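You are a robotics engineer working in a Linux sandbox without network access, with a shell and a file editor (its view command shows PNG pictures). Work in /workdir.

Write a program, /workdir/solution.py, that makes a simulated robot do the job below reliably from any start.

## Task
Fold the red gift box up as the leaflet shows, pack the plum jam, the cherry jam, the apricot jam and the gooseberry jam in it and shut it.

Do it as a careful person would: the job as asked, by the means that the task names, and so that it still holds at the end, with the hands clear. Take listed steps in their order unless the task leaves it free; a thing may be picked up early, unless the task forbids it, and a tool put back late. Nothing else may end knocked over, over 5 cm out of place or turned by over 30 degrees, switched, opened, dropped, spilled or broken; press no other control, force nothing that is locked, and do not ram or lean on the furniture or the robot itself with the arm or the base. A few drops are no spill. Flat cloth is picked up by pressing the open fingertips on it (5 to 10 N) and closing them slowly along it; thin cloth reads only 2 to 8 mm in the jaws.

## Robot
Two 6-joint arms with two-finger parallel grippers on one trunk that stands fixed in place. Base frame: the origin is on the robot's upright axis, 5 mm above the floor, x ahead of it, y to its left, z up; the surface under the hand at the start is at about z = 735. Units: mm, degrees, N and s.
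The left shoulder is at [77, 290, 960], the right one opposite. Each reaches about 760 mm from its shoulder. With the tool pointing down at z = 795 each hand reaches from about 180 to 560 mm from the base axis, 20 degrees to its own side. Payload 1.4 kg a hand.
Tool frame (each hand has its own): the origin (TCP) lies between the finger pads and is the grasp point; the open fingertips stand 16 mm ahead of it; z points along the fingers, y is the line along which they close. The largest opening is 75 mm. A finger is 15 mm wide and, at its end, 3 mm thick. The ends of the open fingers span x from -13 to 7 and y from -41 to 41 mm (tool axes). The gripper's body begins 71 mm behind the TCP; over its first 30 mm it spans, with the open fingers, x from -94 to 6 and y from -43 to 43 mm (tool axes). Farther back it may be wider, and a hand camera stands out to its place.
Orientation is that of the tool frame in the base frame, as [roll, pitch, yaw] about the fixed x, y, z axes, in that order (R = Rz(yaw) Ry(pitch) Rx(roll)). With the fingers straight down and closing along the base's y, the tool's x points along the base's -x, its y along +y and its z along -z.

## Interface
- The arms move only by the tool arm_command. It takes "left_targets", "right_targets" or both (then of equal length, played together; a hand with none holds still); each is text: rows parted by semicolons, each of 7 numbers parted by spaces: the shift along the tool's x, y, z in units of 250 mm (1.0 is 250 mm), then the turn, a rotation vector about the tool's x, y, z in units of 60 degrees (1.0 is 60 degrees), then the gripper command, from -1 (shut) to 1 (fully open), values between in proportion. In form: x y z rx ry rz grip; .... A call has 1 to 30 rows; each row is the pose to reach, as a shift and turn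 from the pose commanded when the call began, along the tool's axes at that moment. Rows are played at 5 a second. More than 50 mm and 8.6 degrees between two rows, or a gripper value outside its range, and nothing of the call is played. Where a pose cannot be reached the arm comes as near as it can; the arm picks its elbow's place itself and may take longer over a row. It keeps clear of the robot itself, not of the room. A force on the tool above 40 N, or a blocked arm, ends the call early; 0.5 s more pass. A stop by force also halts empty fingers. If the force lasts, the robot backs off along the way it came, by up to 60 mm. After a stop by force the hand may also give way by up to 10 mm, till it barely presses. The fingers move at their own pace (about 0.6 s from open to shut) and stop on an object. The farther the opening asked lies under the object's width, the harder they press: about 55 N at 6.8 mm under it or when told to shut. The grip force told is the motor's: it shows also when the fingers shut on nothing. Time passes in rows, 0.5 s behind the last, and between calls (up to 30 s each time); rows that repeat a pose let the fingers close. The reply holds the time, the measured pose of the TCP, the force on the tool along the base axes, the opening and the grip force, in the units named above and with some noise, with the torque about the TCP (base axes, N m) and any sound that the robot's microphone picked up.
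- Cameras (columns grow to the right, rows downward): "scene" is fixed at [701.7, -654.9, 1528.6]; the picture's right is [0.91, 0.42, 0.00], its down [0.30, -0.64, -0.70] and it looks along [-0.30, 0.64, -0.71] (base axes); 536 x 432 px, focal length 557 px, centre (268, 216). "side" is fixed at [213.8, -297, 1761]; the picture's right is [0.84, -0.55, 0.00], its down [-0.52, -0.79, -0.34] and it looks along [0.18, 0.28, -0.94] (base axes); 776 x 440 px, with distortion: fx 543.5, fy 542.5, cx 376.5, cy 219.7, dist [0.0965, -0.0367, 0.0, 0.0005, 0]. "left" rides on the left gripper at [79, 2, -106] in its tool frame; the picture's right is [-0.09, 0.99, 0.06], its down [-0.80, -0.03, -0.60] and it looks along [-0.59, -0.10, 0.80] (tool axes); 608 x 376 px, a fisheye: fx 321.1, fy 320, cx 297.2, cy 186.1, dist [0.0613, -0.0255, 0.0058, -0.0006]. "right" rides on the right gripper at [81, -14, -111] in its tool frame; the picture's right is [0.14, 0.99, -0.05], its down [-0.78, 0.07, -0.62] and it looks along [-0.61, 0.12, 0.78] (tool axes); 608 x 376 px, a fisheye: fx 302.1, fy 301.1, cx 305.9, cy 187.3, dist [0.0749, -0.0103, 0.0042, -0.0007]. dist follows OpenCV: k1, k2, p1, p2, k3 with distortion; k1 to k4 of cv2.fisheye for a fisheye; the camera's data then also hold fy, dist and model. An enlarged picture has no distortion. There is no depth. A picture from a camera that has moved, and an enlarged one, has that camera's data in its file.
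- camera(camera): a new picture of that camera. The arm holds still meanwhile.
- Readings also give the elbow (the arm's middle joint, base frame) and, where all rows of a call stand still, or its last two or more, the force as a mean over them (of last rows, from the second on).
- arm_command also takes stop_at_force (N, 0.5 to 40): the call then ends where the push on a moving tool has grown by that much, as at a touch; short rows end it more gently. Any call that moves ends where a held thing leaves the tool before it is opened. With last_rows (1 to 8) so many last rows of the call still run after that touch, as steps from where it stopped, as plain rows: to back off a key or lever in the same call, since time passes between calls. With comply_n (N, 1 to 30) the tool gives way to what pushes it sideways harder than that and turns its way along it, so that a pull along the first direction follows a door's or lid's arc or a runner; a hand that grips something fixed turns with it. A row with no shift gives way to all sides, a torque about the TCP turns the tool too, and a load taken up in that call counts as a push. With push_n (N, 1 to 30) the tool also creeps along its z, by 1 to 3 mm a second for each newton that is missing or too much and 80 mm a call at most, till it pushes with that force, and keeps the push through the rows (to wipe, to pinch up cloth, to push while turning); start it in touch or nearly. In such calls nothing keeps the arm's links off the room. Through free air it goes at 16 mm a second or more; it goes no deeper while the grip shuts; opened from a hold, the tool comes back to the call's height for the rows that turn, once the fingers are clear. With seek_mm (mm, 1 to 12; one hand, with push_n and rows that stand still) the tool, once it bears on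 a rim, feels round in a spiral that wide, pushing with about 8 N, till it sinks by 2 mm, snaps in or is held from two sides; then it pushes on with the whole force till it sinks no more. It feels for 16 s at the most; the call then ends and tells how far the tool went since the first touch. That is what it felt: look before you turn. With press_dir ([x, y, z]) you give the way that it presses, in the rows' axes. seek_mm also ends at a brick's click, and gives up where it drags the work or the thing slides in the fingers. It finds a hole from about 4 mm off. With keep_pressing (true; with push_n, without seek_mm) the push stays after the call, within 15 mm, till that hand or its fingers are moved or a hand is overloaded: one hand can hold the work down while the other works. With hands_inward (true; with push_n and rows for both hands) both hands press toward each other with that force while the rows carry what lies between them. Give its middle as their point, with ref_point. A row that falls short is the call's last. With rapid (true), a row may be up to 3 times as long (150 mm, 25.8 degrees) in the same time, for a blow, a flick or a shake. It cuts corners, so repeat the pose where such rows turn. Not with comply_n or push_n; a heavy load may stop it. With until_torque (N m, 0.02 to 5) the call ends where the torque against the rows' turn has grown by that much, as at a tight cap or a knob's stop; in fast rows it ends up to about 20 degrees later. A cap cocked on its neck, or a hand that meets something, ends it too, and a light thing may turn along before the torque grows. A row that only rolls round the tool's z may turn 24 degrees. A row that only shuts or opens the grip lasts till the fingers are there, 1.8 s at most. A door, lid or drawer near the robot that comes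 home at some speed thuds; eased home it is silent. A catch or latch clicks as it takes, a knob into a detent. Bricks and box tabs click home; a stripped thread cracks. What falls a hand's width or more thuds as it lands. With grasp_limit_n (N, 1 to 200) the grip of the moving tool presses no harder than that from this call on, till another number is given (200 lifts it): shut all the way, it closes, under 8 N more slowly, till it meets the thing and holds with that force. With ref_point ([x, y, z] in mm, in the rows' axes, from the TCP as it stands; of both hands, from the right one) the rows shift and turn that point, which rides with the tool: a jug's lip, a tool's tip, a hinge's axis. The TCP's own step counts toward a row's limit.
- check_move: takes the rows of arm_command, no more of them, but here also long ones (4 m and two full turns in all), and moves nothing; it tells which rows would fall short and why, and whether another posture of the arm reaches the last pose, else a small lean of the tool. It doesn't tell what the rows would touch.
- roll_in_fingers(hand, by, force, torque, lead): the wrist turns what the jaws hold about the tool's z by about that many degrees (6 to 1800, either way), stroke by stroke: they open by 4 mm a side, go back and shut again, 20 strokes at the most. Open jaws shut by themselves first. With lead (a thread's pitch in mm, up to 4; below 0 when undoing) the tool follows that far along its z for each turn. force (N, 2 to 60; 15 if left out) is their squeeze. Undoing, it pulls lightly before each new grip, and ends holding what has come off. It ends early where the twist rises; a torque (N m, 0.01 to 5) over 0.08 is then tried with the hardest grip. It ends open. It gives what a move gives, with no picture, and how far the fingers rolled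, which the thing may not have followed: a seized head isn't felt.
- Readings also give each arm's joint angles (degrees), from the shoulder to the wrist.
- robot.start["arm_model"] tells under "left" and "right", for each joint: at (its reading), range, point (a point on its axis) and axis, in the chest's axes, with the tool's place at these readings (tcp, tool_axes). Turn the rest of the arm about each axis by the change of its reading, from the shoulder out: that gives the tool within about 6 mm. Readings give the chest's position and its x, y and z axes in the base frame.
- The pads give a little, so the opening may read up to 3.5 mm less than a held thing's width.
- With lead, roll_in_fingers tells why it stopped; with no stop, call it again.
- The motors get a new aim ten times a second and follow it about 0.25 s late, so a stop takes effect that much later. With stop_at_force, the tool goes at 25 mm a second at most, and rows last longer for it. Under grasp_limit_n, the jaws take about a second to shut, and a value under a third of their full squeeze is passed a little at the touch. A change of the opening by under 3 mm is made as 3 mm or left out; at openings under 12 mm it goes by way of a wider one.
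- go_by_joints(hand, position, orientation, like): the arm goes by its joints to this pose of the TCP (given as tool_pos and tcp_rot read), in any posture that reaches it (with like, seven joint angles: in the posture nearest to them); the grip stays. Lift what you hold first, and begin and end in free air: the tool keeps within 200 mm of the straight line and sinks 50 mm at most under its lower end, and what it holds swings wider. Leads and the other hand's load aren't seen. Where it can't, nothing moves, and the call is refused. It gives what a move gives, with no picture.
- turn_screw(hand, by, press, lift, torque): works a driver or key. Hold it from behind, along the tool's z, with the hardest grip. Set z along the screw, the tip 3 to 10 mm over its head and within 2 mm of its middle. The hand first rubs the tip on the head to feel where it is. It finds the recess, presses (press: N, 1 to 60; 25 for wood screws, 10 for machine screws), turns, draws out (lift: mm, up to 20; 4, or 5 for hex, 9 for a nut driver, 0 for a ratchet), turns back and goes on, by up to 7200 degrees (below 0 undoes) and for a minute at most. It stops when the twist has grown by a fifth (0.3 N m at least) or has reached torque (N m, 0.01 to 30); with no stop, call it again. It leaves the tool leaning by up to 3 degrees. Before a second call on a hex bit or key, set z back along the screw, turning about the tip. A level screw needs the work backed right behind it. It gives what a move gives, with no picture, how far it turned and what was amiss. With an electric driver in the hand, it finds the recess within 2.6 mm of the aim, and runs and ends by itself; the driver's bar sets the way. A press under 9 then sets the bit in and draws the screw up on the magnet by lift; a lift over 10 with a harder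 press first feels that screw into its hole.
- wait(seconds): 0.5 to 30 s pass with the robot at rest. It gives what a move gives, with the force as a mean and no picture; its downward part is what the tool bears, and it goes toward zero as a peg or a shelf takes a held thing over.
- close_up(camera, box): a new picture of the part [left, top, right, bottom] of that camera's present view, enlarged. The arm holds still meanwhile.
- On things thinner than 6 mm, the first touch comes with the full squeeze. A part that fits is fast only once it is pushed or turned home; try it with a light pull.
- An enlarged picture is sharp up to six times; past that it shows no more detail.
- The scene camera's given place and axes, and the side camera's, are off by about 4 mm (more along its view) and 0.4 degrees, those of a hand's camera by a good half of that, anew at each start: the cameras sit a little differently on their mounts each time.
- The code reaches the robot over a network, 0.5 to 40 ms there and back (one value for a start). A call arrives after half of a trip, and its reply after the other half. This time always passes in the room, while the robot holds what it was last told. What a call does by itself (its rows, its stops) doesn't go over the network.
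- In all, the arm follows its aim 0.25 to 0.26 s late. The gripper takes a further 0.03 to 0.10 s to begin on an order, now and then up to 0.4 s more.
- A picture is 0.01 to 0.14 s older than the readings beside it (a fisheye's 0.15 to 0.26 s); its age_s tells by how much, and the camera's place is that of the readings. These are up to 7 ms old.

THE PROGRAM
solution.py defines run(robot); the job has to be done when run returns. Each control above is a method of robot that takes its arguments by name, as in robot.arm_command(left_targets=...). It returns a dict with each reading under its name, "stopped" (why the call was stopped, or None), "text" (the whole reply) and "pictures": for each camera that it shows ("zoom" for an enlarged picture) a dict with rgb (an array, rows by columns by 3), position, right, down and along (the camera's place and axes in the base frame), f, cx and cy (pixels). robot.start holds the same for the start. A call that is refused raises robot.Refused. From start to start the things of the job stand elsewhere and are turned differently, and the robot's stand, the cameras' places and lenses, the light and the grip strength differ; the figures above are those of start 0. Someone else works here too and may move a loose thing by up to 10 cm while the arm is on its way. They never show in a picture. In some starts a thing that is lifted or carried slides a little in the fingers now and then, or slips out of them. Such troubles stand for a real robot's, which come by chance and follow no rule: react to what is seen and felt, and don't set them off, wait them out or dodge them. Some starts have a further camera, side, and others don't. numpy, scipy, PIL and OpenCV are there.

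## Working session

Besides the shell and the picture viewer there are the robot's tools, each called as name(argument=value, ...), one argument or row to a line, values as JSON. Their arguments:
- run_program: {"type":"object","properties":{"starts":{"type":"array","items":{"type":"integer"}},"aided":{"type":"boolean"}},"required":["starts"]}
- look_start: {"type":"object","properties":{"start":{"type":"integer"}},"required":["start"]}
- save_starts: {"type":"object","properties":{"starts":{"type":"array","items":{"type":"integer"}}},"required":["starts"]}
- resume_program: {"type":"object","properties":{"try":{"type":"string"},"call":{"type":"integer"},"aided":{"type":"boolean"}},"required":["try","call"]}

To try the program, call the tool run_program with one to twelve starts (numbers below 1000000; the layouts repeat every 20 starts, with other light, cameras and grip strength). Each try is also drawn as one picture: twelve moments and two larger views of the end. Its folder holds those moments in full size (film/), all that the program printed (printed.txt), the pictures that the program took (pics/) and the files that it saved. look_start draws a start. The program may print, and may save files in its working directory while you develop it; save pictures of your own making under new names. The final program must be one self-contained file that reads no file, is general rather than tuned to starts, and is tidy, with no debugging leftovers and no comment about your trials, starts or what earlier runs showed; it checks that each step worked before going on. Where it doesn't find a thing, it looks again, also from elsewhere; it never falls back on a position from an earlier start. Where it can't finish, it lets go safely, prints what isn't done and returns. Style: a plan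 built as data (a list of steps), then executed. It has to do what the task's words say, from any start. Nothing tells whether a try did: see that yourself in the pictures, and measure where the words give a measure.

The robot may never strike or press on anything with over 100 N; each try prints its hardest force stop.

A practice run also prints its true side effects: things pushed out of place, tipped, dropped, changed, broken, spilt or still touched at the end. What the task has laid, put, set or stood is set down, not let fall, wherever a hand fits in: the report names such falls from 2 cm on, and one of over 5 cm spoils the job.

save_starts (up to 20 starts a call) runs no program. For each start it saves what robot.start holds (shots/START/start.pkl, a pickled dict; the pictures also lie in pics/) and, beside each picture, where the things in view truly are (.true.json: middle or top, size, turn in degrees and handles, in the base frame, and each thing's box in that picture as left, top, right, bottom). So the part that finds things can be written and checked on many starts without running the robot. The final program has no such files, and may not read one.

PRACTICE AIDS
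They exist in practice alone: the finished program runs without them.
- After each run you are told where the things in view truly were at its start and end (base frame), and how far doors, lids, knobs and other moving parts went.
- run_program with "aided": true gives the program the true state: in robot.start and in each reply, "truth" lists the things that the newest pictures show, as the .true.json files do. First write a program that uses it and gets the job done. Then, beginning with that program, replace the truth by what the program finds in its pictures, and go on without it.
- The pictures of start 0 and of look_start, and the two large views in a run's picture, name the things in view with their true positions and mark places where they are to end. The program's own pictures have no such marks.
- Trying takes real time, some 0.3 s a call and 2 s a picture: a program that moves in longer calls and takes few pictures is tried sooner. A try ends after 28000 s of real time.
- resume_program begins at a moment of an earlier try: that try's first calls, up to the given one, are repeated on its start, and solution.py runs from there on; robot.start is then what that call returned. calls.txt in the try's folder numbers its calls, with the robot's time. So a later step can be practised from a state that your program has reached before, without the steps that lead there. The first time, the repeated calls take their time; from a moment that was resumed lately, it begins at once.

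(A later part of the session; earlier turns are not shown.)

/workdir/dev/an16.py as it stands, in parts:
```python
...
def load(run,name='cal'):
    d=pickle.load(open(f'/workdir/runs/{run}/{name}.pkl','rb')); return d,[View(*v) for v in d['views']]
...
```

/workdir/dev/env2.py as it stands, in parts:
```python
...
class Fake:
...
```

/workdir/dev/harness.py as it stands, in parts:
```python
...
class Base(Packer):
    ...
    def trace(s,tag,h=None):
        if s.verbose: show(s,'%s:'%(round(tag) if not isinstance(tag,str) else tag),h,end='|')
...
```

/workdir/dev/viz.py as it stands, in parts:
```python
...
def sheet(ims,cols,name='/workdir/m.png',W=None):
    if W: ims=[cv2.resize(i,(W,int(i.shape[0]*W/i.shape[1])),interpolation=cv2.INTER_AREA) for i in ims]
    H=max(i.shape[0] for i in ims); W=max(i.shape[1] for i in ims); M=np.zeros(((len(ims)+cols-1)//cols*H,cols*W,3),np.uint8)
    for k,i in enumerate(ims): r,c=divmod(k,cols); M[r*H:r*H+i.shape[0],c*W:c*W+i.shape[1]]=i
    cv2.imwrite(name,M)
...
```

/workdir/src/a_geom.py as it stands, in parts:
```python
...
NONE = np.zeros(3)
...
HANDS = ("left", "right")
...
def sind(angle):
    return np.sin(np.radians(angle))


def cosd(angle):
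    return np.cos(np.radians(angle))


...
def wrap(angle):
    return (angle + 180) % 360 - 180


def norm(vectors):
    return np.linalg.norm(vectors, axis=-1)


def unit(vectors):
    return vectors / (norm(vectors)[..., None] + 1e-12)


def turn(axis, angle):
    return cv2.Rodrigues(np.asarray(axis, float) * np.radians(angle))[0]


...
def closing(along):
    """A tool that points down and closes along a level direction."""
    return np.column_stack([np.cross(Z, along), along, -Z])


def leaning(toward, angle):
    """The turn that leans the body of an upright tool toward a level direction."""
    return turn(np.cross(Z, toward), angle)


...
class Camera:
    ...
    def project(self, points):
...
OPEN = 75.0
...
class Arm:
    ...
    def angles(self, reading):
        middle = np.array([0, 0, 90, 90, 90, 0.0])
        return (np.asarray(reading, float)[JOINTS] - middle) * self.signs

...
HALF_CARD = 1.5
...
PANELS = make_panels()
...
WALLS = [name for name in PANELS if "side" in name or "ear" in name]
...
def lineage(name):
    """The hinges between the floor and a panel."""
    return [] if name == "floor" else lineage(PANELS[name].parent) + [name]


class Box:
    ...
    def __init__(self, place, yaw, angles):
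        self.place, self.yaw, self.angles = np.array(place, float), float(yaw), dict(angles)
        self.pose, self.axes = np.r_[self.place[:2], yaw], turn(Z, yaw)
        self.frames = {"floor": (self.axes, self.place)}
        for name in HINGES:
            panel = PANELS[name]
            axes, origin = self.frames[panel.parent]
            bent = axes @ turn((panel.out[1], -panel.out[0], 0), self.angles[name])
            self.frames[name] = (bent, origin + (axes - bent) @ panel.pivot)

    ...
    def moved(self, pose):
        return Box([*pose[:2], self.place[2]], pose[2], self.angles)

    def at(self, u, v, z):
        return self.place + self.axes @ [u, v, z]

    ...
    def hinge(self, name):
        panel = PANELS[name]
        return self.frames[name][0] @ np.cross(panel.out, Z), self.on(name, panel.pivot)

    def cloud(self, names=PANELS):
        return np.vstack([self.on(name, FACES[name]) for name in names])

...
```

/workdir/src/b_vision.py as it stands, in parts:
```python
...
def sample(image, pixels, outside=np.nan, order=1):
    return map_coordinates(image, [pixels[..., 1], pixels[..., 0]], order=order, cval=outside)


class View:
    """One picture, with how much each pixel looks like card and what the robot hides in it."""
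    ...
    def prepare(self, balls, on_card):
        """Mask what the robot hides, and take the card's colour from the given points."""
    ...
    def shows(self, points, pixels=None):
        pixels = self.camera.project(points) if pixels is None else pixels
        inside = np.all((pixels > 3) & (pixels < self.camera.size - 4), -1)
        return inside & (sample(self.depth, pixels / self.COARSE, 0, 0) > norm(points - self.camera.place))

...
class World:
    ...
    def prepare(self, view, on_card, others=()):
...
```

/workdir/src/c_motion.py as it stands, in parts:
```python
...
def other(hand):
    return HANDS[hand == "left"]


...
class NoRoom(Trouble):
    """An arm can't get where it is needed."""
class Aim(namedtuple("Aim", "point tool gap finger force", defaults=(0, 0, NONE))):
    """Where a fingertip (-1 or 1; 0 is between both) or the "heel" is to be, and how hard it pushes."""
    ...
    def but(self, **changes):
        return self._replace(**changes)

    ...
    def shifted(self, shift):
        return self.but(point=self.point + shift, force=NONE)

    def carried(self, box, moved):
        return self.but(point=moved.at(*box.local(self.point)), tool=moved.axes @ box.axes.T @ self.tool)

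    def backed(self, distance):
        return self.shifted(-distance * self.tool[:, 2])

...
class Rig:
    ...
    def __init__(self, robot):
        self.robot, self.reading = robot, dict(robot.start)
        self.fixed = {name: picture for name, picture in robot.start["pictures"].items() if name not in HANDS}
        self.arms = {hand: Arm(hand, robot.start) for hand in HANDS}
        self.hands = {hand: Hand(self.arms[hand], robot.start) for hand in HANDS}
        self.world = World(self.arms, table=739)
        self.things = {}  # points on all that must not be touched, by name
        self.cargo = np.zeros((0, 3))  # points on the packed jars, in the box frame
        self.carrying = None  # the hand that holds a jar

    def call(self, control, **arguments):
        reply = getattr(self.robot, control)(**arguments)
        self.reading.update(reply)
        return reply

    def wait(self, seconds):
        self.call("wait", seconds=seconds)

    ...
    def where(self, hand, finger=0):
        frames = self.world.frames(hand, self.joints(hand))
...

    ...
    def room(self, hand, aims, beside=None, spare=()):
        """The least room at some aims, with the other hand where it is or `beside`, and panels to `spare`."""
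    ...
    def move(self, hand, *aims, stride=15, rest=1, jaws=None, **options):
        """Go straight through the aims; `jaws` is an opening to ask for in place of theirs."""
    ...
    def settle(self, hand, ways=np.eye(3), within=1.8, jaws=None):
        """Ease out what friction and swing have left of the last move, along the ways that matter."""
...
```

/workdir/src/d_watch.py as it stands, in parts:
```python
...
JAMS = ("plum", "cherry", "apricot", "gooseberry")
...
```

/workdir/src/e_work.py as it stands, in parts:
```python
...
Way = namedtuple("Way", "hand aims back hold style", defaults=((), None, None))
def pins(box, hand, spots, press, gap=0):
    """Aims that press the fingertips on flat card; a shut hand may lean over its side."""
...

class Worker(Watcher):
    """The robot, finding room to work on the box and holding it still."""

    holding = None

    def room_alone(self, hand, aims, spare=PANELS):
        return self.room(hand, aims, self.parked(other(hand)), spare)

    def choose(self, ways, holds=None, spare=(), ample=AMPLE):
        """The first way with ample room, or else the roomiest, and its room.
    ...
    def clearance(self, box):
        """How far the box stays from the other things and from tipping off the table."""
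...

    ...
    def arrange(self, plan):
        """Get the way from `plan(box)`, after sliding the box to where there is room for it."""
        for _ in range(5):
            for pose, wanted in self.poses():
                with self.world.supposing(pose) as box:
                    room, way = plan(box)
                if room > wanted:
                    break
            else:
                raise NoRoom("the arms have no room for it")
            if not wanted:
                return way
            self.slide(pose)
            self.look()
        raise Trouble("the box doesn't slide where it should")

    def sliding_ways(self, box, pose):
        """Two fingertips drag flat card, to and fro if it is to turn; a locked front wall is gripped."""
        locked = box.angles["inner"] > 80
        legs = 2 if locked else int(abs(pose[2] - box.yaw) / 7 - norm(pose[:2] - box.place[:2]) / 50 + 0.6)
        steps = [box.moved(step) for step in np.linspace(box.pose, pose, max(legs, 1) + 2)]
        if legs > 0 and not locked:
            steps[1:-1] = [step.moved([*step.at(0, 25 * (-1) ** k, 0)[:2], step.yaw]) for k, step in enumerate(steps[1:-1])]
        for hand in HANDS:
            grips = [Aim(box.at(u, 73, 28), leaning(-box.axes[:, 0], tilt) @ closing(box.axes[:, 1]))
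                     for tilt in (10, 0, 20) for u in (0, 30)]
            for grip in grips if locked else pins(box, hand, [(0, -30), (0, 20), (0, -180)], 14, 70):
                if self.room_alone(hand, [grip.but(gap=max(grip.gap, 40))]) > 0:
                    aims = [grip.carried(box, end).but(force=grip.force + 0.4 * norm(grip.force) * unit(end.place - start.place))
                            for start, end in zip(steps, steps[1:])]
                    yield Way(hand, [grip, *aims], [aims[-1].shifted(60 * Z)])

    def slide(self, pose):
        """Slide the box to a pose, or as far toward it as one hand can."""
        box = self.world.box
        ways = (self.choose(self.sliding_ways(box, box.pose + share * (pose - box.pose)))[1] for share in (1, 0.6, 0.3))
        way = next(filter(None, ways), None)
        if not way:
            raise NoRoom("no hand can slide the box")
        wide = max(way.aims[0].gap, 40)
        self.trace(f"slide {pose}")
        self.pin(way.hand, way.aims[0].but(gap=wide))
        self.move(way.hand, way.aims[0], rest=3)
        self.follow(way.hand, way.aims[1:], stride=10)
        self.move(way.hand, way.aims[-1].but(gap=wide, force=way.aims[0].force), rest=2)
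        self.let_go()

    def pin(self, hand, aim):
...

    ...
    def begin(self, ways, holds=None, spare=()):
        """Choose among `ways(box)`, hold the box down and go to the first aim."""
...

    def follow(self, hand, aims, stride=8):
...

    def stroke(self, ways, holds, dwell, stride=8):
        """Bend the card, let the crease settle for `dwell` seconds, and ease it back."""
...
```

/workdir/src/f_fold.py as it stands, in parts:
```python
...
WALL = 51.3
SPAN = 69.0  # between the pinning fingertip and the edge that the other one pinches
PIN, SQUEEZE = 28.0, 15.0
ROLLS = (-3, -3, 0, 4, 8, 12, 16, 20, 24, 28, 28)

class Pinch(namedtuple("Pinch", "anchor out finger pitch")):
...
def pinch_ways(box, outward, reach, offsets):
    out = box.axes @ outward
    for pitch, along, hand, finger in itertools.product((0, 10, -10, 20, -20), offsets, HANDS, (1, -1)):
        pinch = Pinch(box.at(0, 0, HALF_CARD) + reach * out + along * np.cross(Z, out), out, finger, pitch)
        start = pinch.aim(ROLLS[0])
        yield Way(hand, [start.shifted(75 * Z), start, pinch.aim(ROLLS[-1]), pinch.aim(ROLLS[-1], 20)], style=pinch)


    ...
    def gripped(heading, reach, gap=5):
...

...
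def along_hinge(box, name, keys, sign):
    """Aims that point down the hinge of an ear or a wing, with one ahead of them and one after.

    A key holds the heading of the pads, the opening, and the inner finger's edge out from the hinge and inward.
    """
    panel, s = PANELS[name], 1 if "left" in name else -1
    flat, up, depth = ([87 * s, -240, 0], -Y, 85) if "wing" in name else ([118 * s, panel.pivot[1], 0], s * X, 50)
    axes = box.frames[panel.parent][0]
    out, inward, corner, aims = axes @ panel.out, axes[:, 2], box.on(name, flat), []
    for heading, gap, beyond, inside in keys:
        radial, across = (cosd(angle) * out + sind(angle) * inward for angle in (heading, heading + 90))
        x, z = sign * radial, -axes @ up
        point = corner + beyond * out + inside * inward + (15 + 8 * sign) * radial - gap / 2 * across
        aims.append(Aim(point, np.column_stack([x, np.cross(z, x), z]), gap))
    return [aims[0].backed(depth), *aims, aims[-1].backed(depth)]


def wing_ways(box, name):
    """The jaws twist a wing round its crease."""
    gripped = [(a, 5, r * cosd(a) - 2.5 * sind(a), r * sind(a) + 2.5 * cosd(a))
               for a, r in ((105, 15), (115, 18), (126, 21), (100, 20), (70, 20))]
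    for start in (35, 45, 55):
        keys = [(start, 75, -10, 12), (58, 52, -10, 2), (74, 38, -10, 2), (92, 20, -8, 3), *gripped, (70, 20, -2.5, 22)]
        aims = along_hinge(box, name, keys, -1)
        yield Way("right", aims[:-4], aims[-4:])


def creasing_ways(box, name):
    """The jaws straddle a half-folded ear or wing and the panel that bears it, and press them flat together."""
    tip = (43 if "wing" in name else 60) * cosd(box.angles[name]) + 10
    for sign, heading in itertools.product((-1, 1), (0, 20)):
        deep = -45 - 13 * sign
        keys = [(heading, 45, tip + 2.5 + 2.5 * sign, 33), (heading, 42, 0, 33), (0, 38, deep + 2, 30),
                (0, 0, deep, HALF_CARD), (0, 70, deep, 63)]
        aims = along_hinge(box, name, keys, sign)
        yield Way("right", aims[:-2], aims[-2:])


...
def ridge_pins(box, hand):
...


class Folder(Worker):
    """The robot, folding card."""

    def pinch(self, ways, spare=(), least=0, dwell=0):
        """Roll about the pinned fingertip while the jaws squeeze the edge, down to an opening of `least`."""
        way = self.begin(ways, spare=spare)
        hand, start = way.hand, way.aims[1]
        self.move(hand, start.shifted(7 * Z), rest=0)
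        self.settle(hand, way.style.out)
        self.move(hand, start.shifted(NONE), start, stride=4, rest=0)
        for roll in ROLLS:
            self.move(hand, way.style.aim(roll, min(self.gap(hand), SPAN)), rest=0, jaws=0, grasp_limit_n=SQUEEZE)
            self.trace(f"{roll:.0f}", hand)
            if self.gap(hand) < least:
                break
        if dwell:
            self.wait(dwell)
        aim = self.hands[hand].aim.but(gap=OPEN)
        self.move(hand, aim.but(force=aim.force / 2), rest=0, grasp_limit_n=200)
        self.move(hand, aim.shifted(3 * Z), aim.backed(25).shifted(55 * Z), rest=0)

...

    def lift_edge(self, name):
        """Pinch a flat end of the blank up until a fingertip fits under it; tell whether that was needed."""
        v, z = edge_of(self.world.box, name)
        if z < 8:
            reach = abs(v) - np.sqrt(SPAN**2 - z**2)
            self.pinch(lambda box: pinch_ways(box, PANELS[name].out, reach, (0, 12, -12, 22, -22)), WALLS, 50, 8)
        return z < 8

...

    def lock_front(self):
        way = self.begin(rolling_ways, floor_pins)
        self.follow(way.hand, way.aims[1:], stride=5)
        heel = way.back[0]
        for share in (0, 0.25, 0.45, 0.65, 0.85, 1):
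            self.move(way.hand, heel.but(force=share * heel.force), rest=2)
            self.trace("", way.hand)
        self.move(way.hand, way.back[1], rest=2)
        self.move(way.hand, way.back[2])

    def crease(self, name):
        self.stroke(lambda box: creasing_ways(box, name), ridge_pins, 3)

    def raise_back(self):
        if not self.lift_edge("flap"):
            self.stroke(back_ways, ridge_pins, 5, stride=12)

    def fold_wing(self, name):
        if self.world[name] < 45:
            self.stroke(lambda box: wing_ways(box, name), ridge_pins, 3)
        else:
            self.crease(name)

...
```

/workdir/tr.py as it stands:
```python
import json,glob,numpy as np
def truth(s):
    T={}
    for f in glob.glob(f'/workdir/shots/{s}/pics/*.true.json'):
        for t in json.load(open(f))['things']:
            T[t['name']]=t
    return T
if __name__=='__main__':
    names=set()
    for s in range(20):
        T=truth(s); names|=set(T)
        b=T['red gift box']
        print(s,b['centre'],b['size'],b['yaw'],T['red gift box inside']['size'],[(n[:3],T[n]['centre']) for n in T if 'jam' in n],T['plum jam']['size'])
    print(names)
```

View /workdir/m.png

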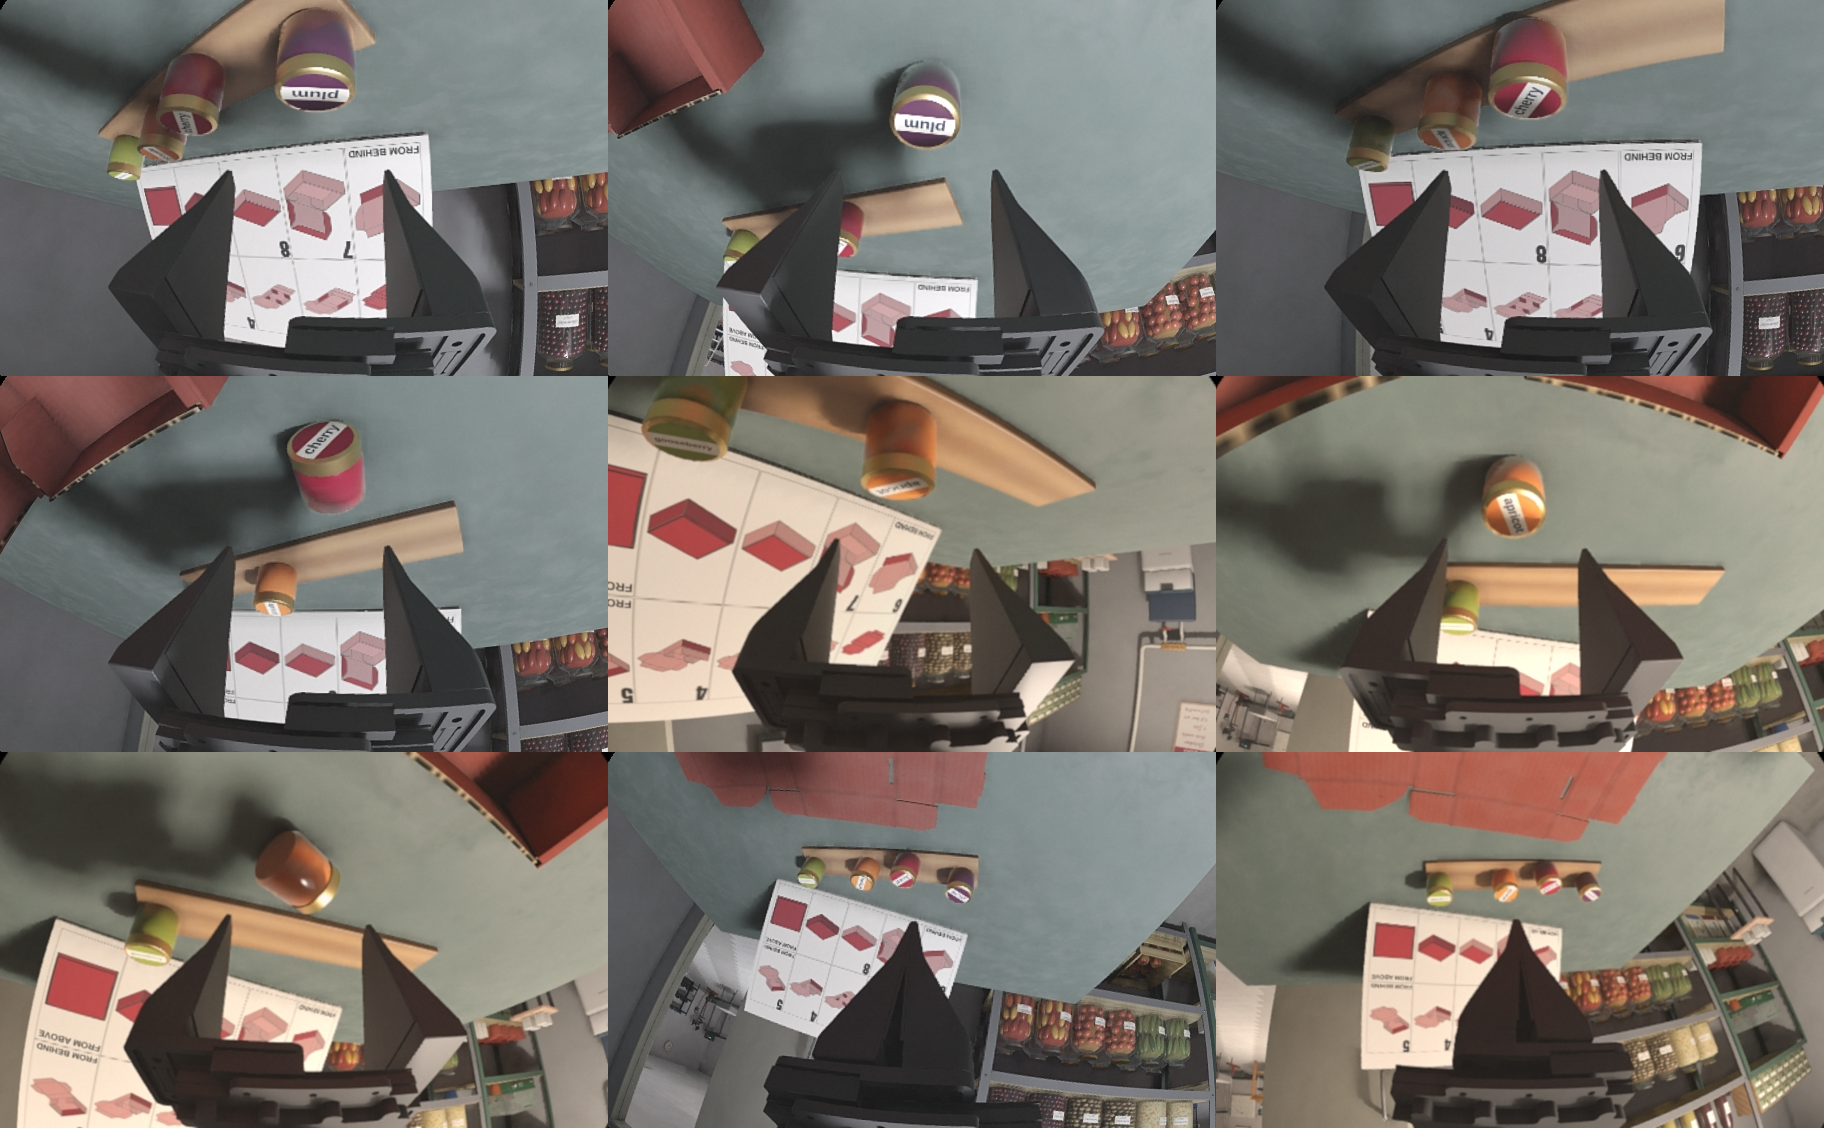

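```bash
cd /workdir && cp -r src dev/src_ctx6 && cat > /tmp/ed.py <<'EOF'
def sub(f,a,b):
    p='/workdir/'+(f if '/' in f else 'src/'+f); s=open(p).read(); assert s.count(a)==1,(f,a,s.count(a)); open(p,'w').write(s.replace(a,b))
def between(f,a,b,new):
    p='/workdir/'+(f if '/' in f else 'src/'+f); s=open(p).read(); assert s.count(a)==1,(f,a,s.count(a)); i=s.index(a); j=s.index(b,i+1) if b else len(s); open(p,'w').write(s[:i]+new+s[j:])
EOF
cp /tmp/ed.py ed.py; cat > /tmp/e1.py <<'EOF'
exec(open('/workdir/ed.py').read())
F='f_fold.py'
sub(F,'ROLLS = (-3, -3, 0, 4, 8, 12, 16, 20, 24, 28, 28)','ROLLS = [-4, *range(-4, 29, 4)]')
sub(F,'''        start = pinch.aim(ROLLS[0])
        yield Way(hand, [start.shifted(75 * Z), start, pinch.aim(ROLLS[-1]), pinch.aim(ROLLS[-1], 20)], style=pinch)
''','''        wide = [pinch.aim(2).shifted(8 * out + height * Z) for height in (75, 9)]
        yield Way(hand, [*wide, pinch.aim(ROLLS[0]), pinch.aim(ROLLS[-1]), pinch.aim(ROLLS[-1], 20)], style=pinch)
''')
between(F,'    def pinch(self','    def lift_edge','''    def pinch(self, ways, spare=(), least=0, dwell=0, further=()):
        """Roll about the pinned fingertip while the jaws squeeze the edge, down to an opening of `least`."""
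        way = self.begin(ways, spare=spare)
        hand, (_, beside, start, *_), pinch = way.hand, way.aims, way.style
        self.move(hand, beside, start.shifted(7 * Z), rest=0)
        self.settle(hand, pinch.out)
        self.move(hand, start.shifted(NONE), start, stride=4, rest=0)
        rolls = ROLLS + [roll for roll in further if self.room(hand, [pinch.aim(roll)], spare=spare) > 0]
        creep = []
        for roll in rolls + rolls[-1:]:
            squeeze = max(8, SQUEEZE - PIN / 2 * sind(roll))  # the push on the pin helps to close the jaws
            self.move(hand, pinch.aim(roll, min(self.gap(hand), SPAN)), rest=0, jaws=0, grasp_limit_n=squeeze)
            self.trace(f"{roll:.0f}", hand)
            creep.append(self.where(hand, pinch.finger).point @ pinch.out)
            if self.gap(hand) < max(least, 40 * (roll >= ROLLS[-1])) or creep[-1] > min(creep) + 5:
                break
        self.wait(max(dwell, 0.5))
        aim = self.hands[hand].aim.but(gap=OPEN)
        self.move(hand, aim.but(force=aim.force / 2), rest=0, grasp_limit_n=200)
        self.move(hand, aim.shifted(3 * Z), aim.backed(25).shifted(55 * Z), rest=0)

    def raise_side(self, name):
        """Work a side up by a stroke; the last one goes so far over that it springs back to upright."""
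        angle = self.world[name]
        inset = min(SPAN - WALL * cosd(angle) - HALF_CARD * sind(angle), 36)
        self.pinch(lambda box: pinch_ways(box, PANELS[name].out, 91.5 - inset, (0, 25, -25, 50, -50)),
                   [wall for wall in WALLS if name not in lineage(wall)],
                   least=45 if angle < 10 else 5, dwell=15 * (inset > 30), further=(32, 36))

''')
sub(F,'''    A key holds the heading of the pads, the opening, and the inner finger's edge out from the hinge and inward.
''','''    A key holds the heading of the pads, the opening, and the inner finger's edge out from the hinge and inward;
    it may end in a push toward the panel that bears the hinge.
''')
sub(F,'for heading, gap, beyond, inside in keys:','for heading, gap, beyond, inside, *push in keys:')
sub(F,'np.column_stack([x, np.cross(z, x), z]), gap))','np.column_stack([x, np.cross(z, x), z]), gap, 0, -sum(push) * out))')
sub(F,'''        keys = [(start, 75, -10, 12), (58, 52, -10, 2), (74, 38, -10, 2), (92, 20, -8, 3), *gripped, (70, 20, -2.5, 22)]
''','''        keys = [(start, 75, -10, 16 + 43 * sind(box.angles["flap"])), (start, 75, -10, 12), (58, 52, -10, 2),
                (74, 38, -10, 2), (92, 20, -8, 3), *gripped, (70, 20, -2.5, 22)]
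''')
sub(F,'''    tip = (43 if "wing" in name else 60) * cosd(box.angles[name]) + 10
''','''    length, push = (43, 3) if "wing" in name else (60, 0)
    tip = length * cosd(box.angles[name]) + 10
''')
sub(F,'(0, 38, deep + 2, 30),\n                (0, 0, deep, HALF_CARD), (0, 70, deep, 63)]','(0, 38, deep + 2, 30, push),\n                (0, 0, deep, HALF_CARD, push / 2), (0, 70, deep, 63)]')
sub(F,'''class Folder(Worker):''','''def firm_pins(box, hand):
    return [*pins(box, hand, [(0, -30), (0, -10)], 28), *ridge_pins(box, hand)]


class Folder(Worker):''')
between(F,'    def lock_front','    def raise_back','''    def lock_front(self):
        """Press the ridge down; till the tabs click home, work the jaws so that they find their slots."""
        way = self.begin(rolling_ways, floor_pins)
        self.follow(way.hand, way.aims[1:], stride=5)
        heel, clicks = way.back[0], self.clicks
        for share in (0, 0.25, 0.45, 0.65, 0.85, 1):
            self.move(way.hand, heel.but(force=share * heel.force), rest=2)
            self.trace("", way.hand)
        for gap in (14, 9, 13, 6, 16, 10):
            if self.clicks < clicks + 2:
                self.move(way.hand, heel.but(gap=gap), rest=4)
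                self.trace(gap, way.hand)
        self.move(way.hand, way.back[1], rest=2)
        self.move(way.hand, way.back[2])

    def crease(self, name, holds=ridge_pins):
        self.stroke(lambda box: creasing_ways(box, name), holds, 3)

''')
sub(F,'wing_ways(box, name), ridge_pins, 3)\n        else:\n            self.crease(name)','wing_ways(box, name), firm_pins, 3)\n        else:\n            self.crease(name, firm_pins)')
F='c_motion.py'
sub(F,'''        self.carrying = None  # the hand that holds a jar
''','''        self.carrying = None  # the hand that holds a jar
        self.clicks = 0
''')
sub(F,'''        self.reading.update(reply)
''','''        self.reading.update(reply)
        self.clicks += reply["text"].count("click")
''')
F='e_work.py'
sub(F,'for _ in range(5):\n            for pose','for _ in range(6):\n            for pose')
between(F,'    def sliding_ways','        wide = max','''    def sliding_ways(self, box, pose):
        """Two fingertips drag flat card; a locked front wall is gripped."""
        steps = [box.moved(step) for step in np.linspace(box.pose, pose, 4)]
        for hand in HANDS:
            grips = [Aim(box.at(u, 73, 28), leaning(-box.axes[:, 0], tilt) @ closing(box.axes[:, 1]))
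                     for tilt in (10, 0, 20) for u in (0, 30)]
            for grip in grips if box.locked else pins(box, hand, [(0, -30), (0, 20), (0, -180)], 14, 70):
                if self.room_alone(hand, [grip.but(gap=max(grip.gap, 40))]) > 0:
                    yield dragging(hand, grip, steps)

    def swivelling_way(self, box, yaw):
        """The right hand drags the flat lid round while the left one pins the middle of the floor."""
        steps = [box.moved([*box.pose[:2], step]) for step in np.linspace(box.yaw, yaw, 5)]
        if box.locked or abs(yaw - box.yaw) < 5 or min(map(self.clearance, steps)) < min(0, self.clearance(box)) - 3:
            return None
        ways = (dragging("right", grip, steps) for grip in pins(box, "right", [(0, -210), (50, -170)], 14, 40))
        return self.choose(ways, lambda box, hand: pins(box, hand, [(0, 0)], 10))[1]

    def slide(self, pose):
        """Turn the box toward a pose, or slide it as far there as one hand can."""
        box = self.world.box
        ways = (self.choose(self.sliding_ways(box, box.pose + share * (pose - box.pose)))[1] for share in (1, 0.6, 0.3))
        way = self.swivelling_way(box, pose[2]) or next(filter(None, ways), None)
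        if not way:
            raise NoRoom("no hand can slide the box")
        if way.hold:
            self.pin(other(way.hand), way.hold)
''')
sub(F,'''class Worker(Watcher):''','''def dragging(hand, grip, steps):
    aims = [grip.carried(steps[0], step) for step in steps]
    pulls = [end.but(force=grip.force + 0.4 * norm(grip.force) * unit(end.point - start.point))
             for start, end in zip(aims, aims[1:])]
    return Way(hand, [grip, *pulls], [pulls[-1].shifted(60 * Z)])


class Worker(Watcher):''')
sub('a_geom.py','''        self.frames = {"floor"''','''        self.locked = self.angles["front"] > 80 and self.angles["top"] + self.angles["inner"] > 160
        self.frames = {"floor"''')
EOF
python3 /tmp/e1.py && cat > dev/an42.py <<'EOF'
exec(open('/workdir/dev/env2.py').read())
import json
print({t['name'] for f in glob.glob('/workdir/shots/*/pics/*.true.json') for t in (lambda j:j if isinstance(j,list) else j.get('things',[]))(json.load(open(f))) if 'gift' not in t['name']})
fs=sorted(glob.glob('/workdir/runs/070_start1/look*.pkl')); ims=[]
for k in(17,19,28,len(fs)-1):
    d=pickle.load(open(fs[k],'rb')); print(fs[k],d['names'],[(v[0],v[1]['rgb'].shape) for v in d['views']]); ims+=[cv2.resize(v[1]['rgb'][...,::-1],(540,340),interpolation=cv2.INTER_AREA) for v in [d['views'][0]]+d['views'][-2:]]
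sheet(ims,3)
EOF
python3 dev/an42.py
```

```text
{'jam board', 'apricot jam', 'cherry jam', 'gooseberry jam', 'plum jam'}
/workdir/runs/070_start1/look0465.pkl ('left back ear', 'left side') [('scene', (432, 536, 3)), ('side', (443, 776, 3)), ('left', (376, 608, 3)), ('right', (376, 608, 3))]
/workdir/runs/070_start1/look0527.pkl ('front', 'top', 'inner') [('scene', (432, 536, 3)), ('side', (443, 776, 3)), ('left', (376, 608, 3)), ('right', (376, 608, 3))]
/workdir/runs/070_start1/look0812.pkl ('left wing',) [('scene', (432, 536, 3)), ('side', (443, 776, 3)), ('left', (376, 608, 3)), ('right', (376, 608, 3))]
/workdir/runs/070_start1/look1038.pkl ('lid', 'back', 'flap') [('scene', (432, 536, 3)), ('side', (443, 776, 3)), ('left', (376, 608, 3)), ('right', (376, 608, 3))]
```

View /workdir/m.png

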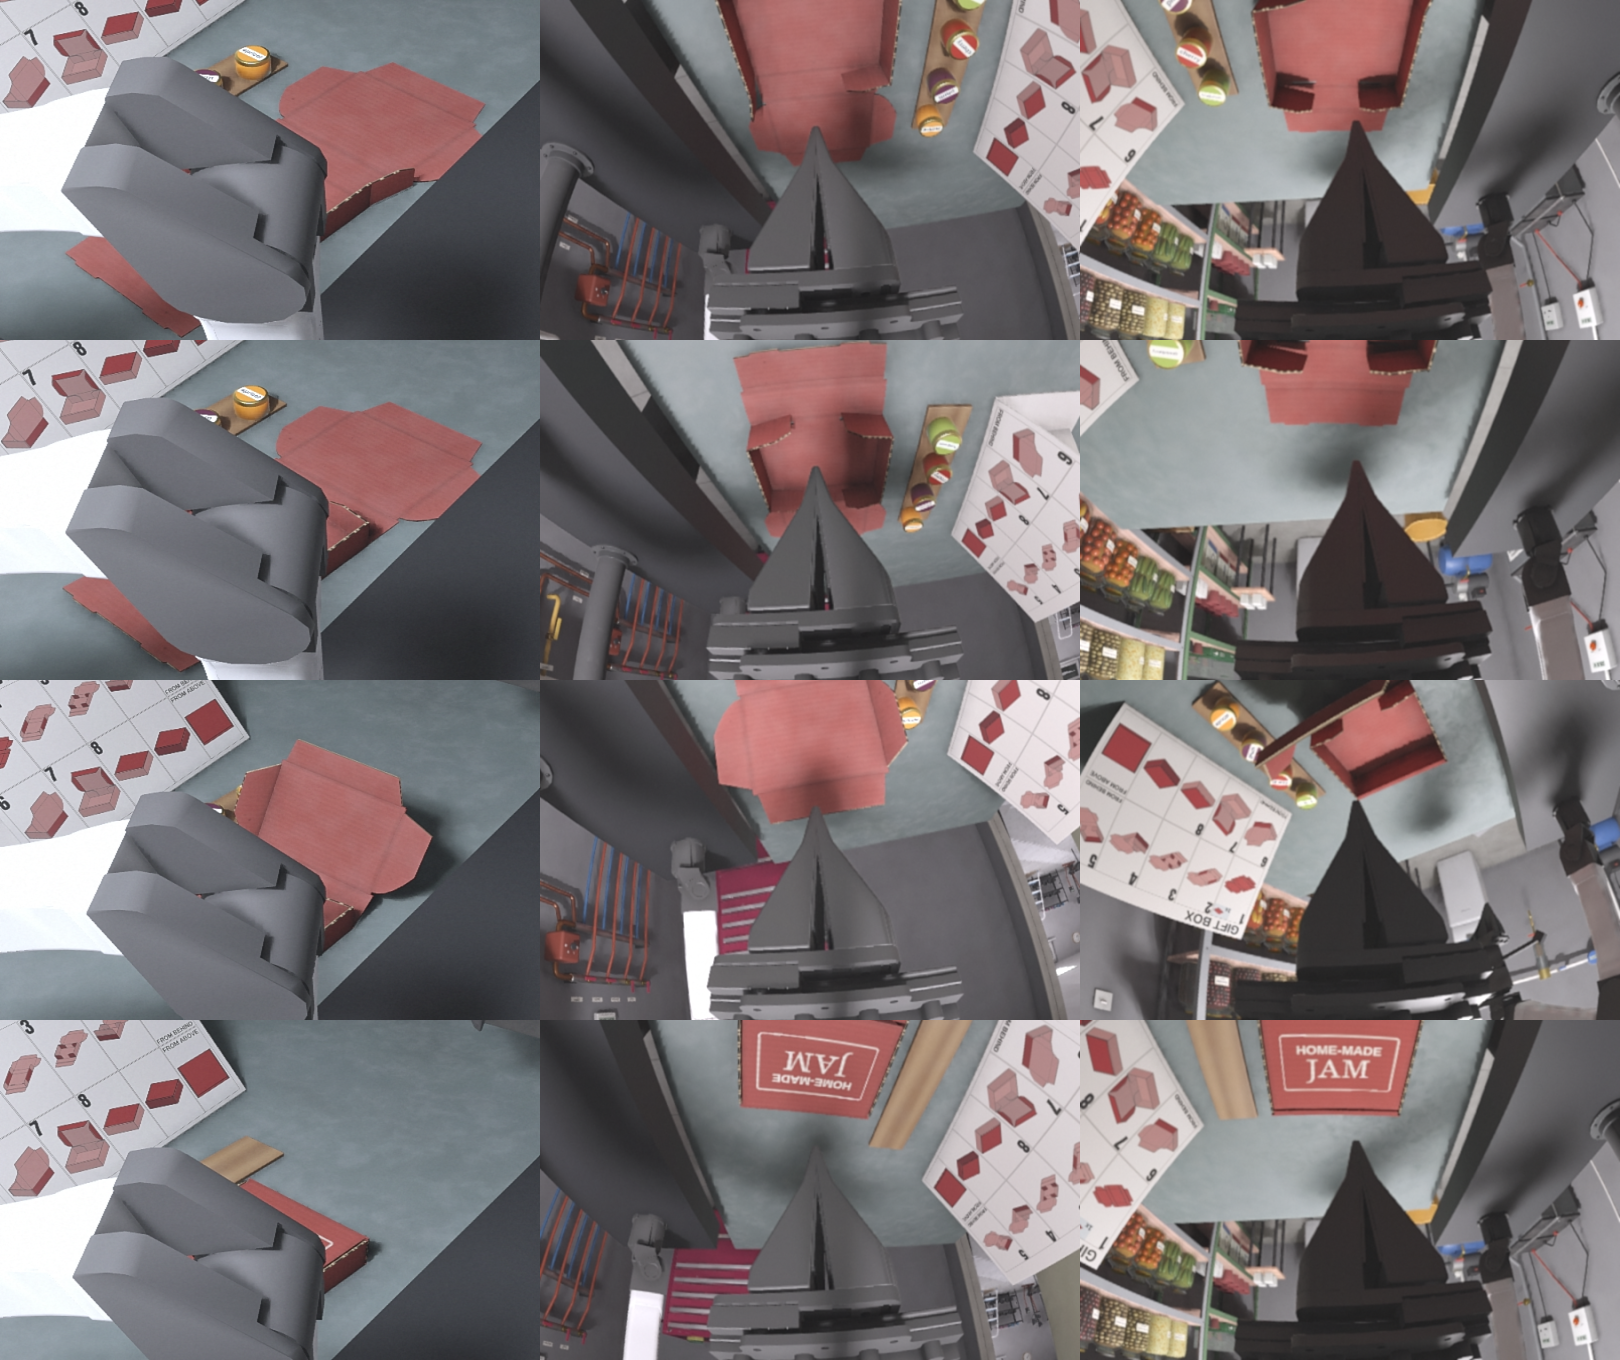

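```bash
cd /workdir && cat >> dev/env2.py <<'EOF'

def load(f,cls=None):
    """A dumped look: the rig with its estimate, the prepared views and the record."""
    d=pickle.load(open(f,'rb')); s=int(re.search(r'start(\d+)',f)[1]); g=(cls or Packer)(Fake(s%20)); w=g.world; w.mean,w.cov=d['mean'].copy(),d['cov'].copy()
    d0=pickle.load(open(sorted(glob.glob(f.rsplit('/',1)[0]+'/look*.pkl'))[0],'rb')); b=d0['T']['red gift box']
    if 'bias' not in d:
        d['bias']=d0['before'][0][:4]-np.r_[b['centre'],wrap(b['yaw']-180)]; w.mean[[0,1,3]]+=d['bias'][[0,1,3]]
    vs=[View(*v) for v in d['views']]
    for v in vs: w.prepare(v,w.box.cloud())
    return g,vs,d
EOF
cat > dev/an43.py <<'EOF'
exec(open('/workdir/dev/env2.py').read())
def hs(v,P):
    P=P[v.shows(P)]
    if len(P)<8: return '   -   '
    c=np.stack([sample(v.rgb[...,k],v.camera.project(P)) for k in range(3)],-1); h=cv2.cvtColor(c[None],cv2.COLOR_RGB2HSV)[0]; h=h[h[:,1]>=np.median(h[:,1])]
    return '%4d/%2d'%(np.median(wrap(h[:,0])),100*np.median(h[:,1]))
for f in sorted(glob.glob('/workdir/runs/070*/jars*.pkl')):
    g,vs,d=load(f); T=d['T']; ring=np.array([[cosd(a),sind(a),0] for a in range(0,360,15)])
    for v in (vs[1],vs[2],vs[4]):
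        t=T['jam board']; c=np.array(t['centre']); e=turn(Z,t['yaw'])[:,0]
        print(f[23:25],v.source[:2],*[hs(v,np.array(T[n+' jam']['centre'])+d['bias'][:3]+[0,0,T[n+' jam']['size'][2]/2]+13*ring) for n in JAMS],'| card',hs(v,g.world.box.cloud()),'board',hs(v,np.array([c+a*e+4*Z+b*np.cross(Z,e) for a in range(-150,150,10) for b in(-26,26)])),'table',hs(v,np.array([c+a*e-55*X for a in range(-150,150,10)])))
EOF
python3 dev/an43.py
```

```text
1/ le  -32/38    3/59   30/64   69/38 | card    -    board   26/36 table    -   
1/ ri  -30/37    5/59    -      70/40 | card    -    board   28/37 table    -   
1/ sc  -60/ 9    -      35/63    -    | card    0/40 board   28/33 table -156/11
11 le  -15/31   11/68   40/58   73/41 | card    -    board   35/42 table    -   
11 ri  -26/33    7/66   33/57   68/36 | card    -    board   28/43 table    -   
11 sc  -21/38   11/72   39/68   76/51 | card   14/58 board   36/48 table  138/ 9
12 le  -33/29    4/66   36/67   75/48 | card    -    board   35/43 table    -   
12 ri   30/15    8/59   38/65   77/43 | card    8/43 board   36/37 table  147/11
12 sc  -38/14    -       -      77/42 | card    0/41 board   30/29 table   79/25
15 le  -16/38   -1/59   24/55   53/45 | card    9/58 board   28/45 table   39/ 8
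15 ri  -22/29   -3/57   27/47   64/51 | card    7/53 board   34/40 table  112/ 9
15 sc    -       -       -      57/39 | card    3/51 board   27/32 table    -   
17 le    -      28/54   35/56   41/49 | card    -    board   30/50 table    -   
17 ri  -27/44    0/68   27/73   59/52 | card    -    board   26/52 table    -   
17 sc    -       -       -      81/32 | card   13/56 board    -    table    -   
2/ le  -43/29   -8/53   27/47   66/35 | card    4/40 board   28/31 table  174/ 8
2/ ri   -4/28    1/52   29/57   56/47 | card   10/55 board   28/46 table   69/11
2/ sc  -46/36  -11/63   25/57   62/45 | card    2/45 board   23/37 table  168/ 6
6/ le  -44/35  -13/62   25/53   69/44 | card   -4/41 board   32/40 table  121/12
6/ ri  -29/39  -10/61   19/54   47/42 | card   -4/46 board   19/42 table   32/ 9
6/ sc  -31/40   -3/60   28/60   66/47 | card    6/47 board   34/47 table   93/16
9/ le  -39/27   -1/58   27/66   77/52 | card    5/40 board   34/41 table    5/35
9/ ri  -33/35   -1/57   32/61   69/44 | card    5/40 board   31/40 table    6/35
9/ sc  -30/27    2/51   34/65   75/43 | card    8/47 board   35/43 table   59/23
```

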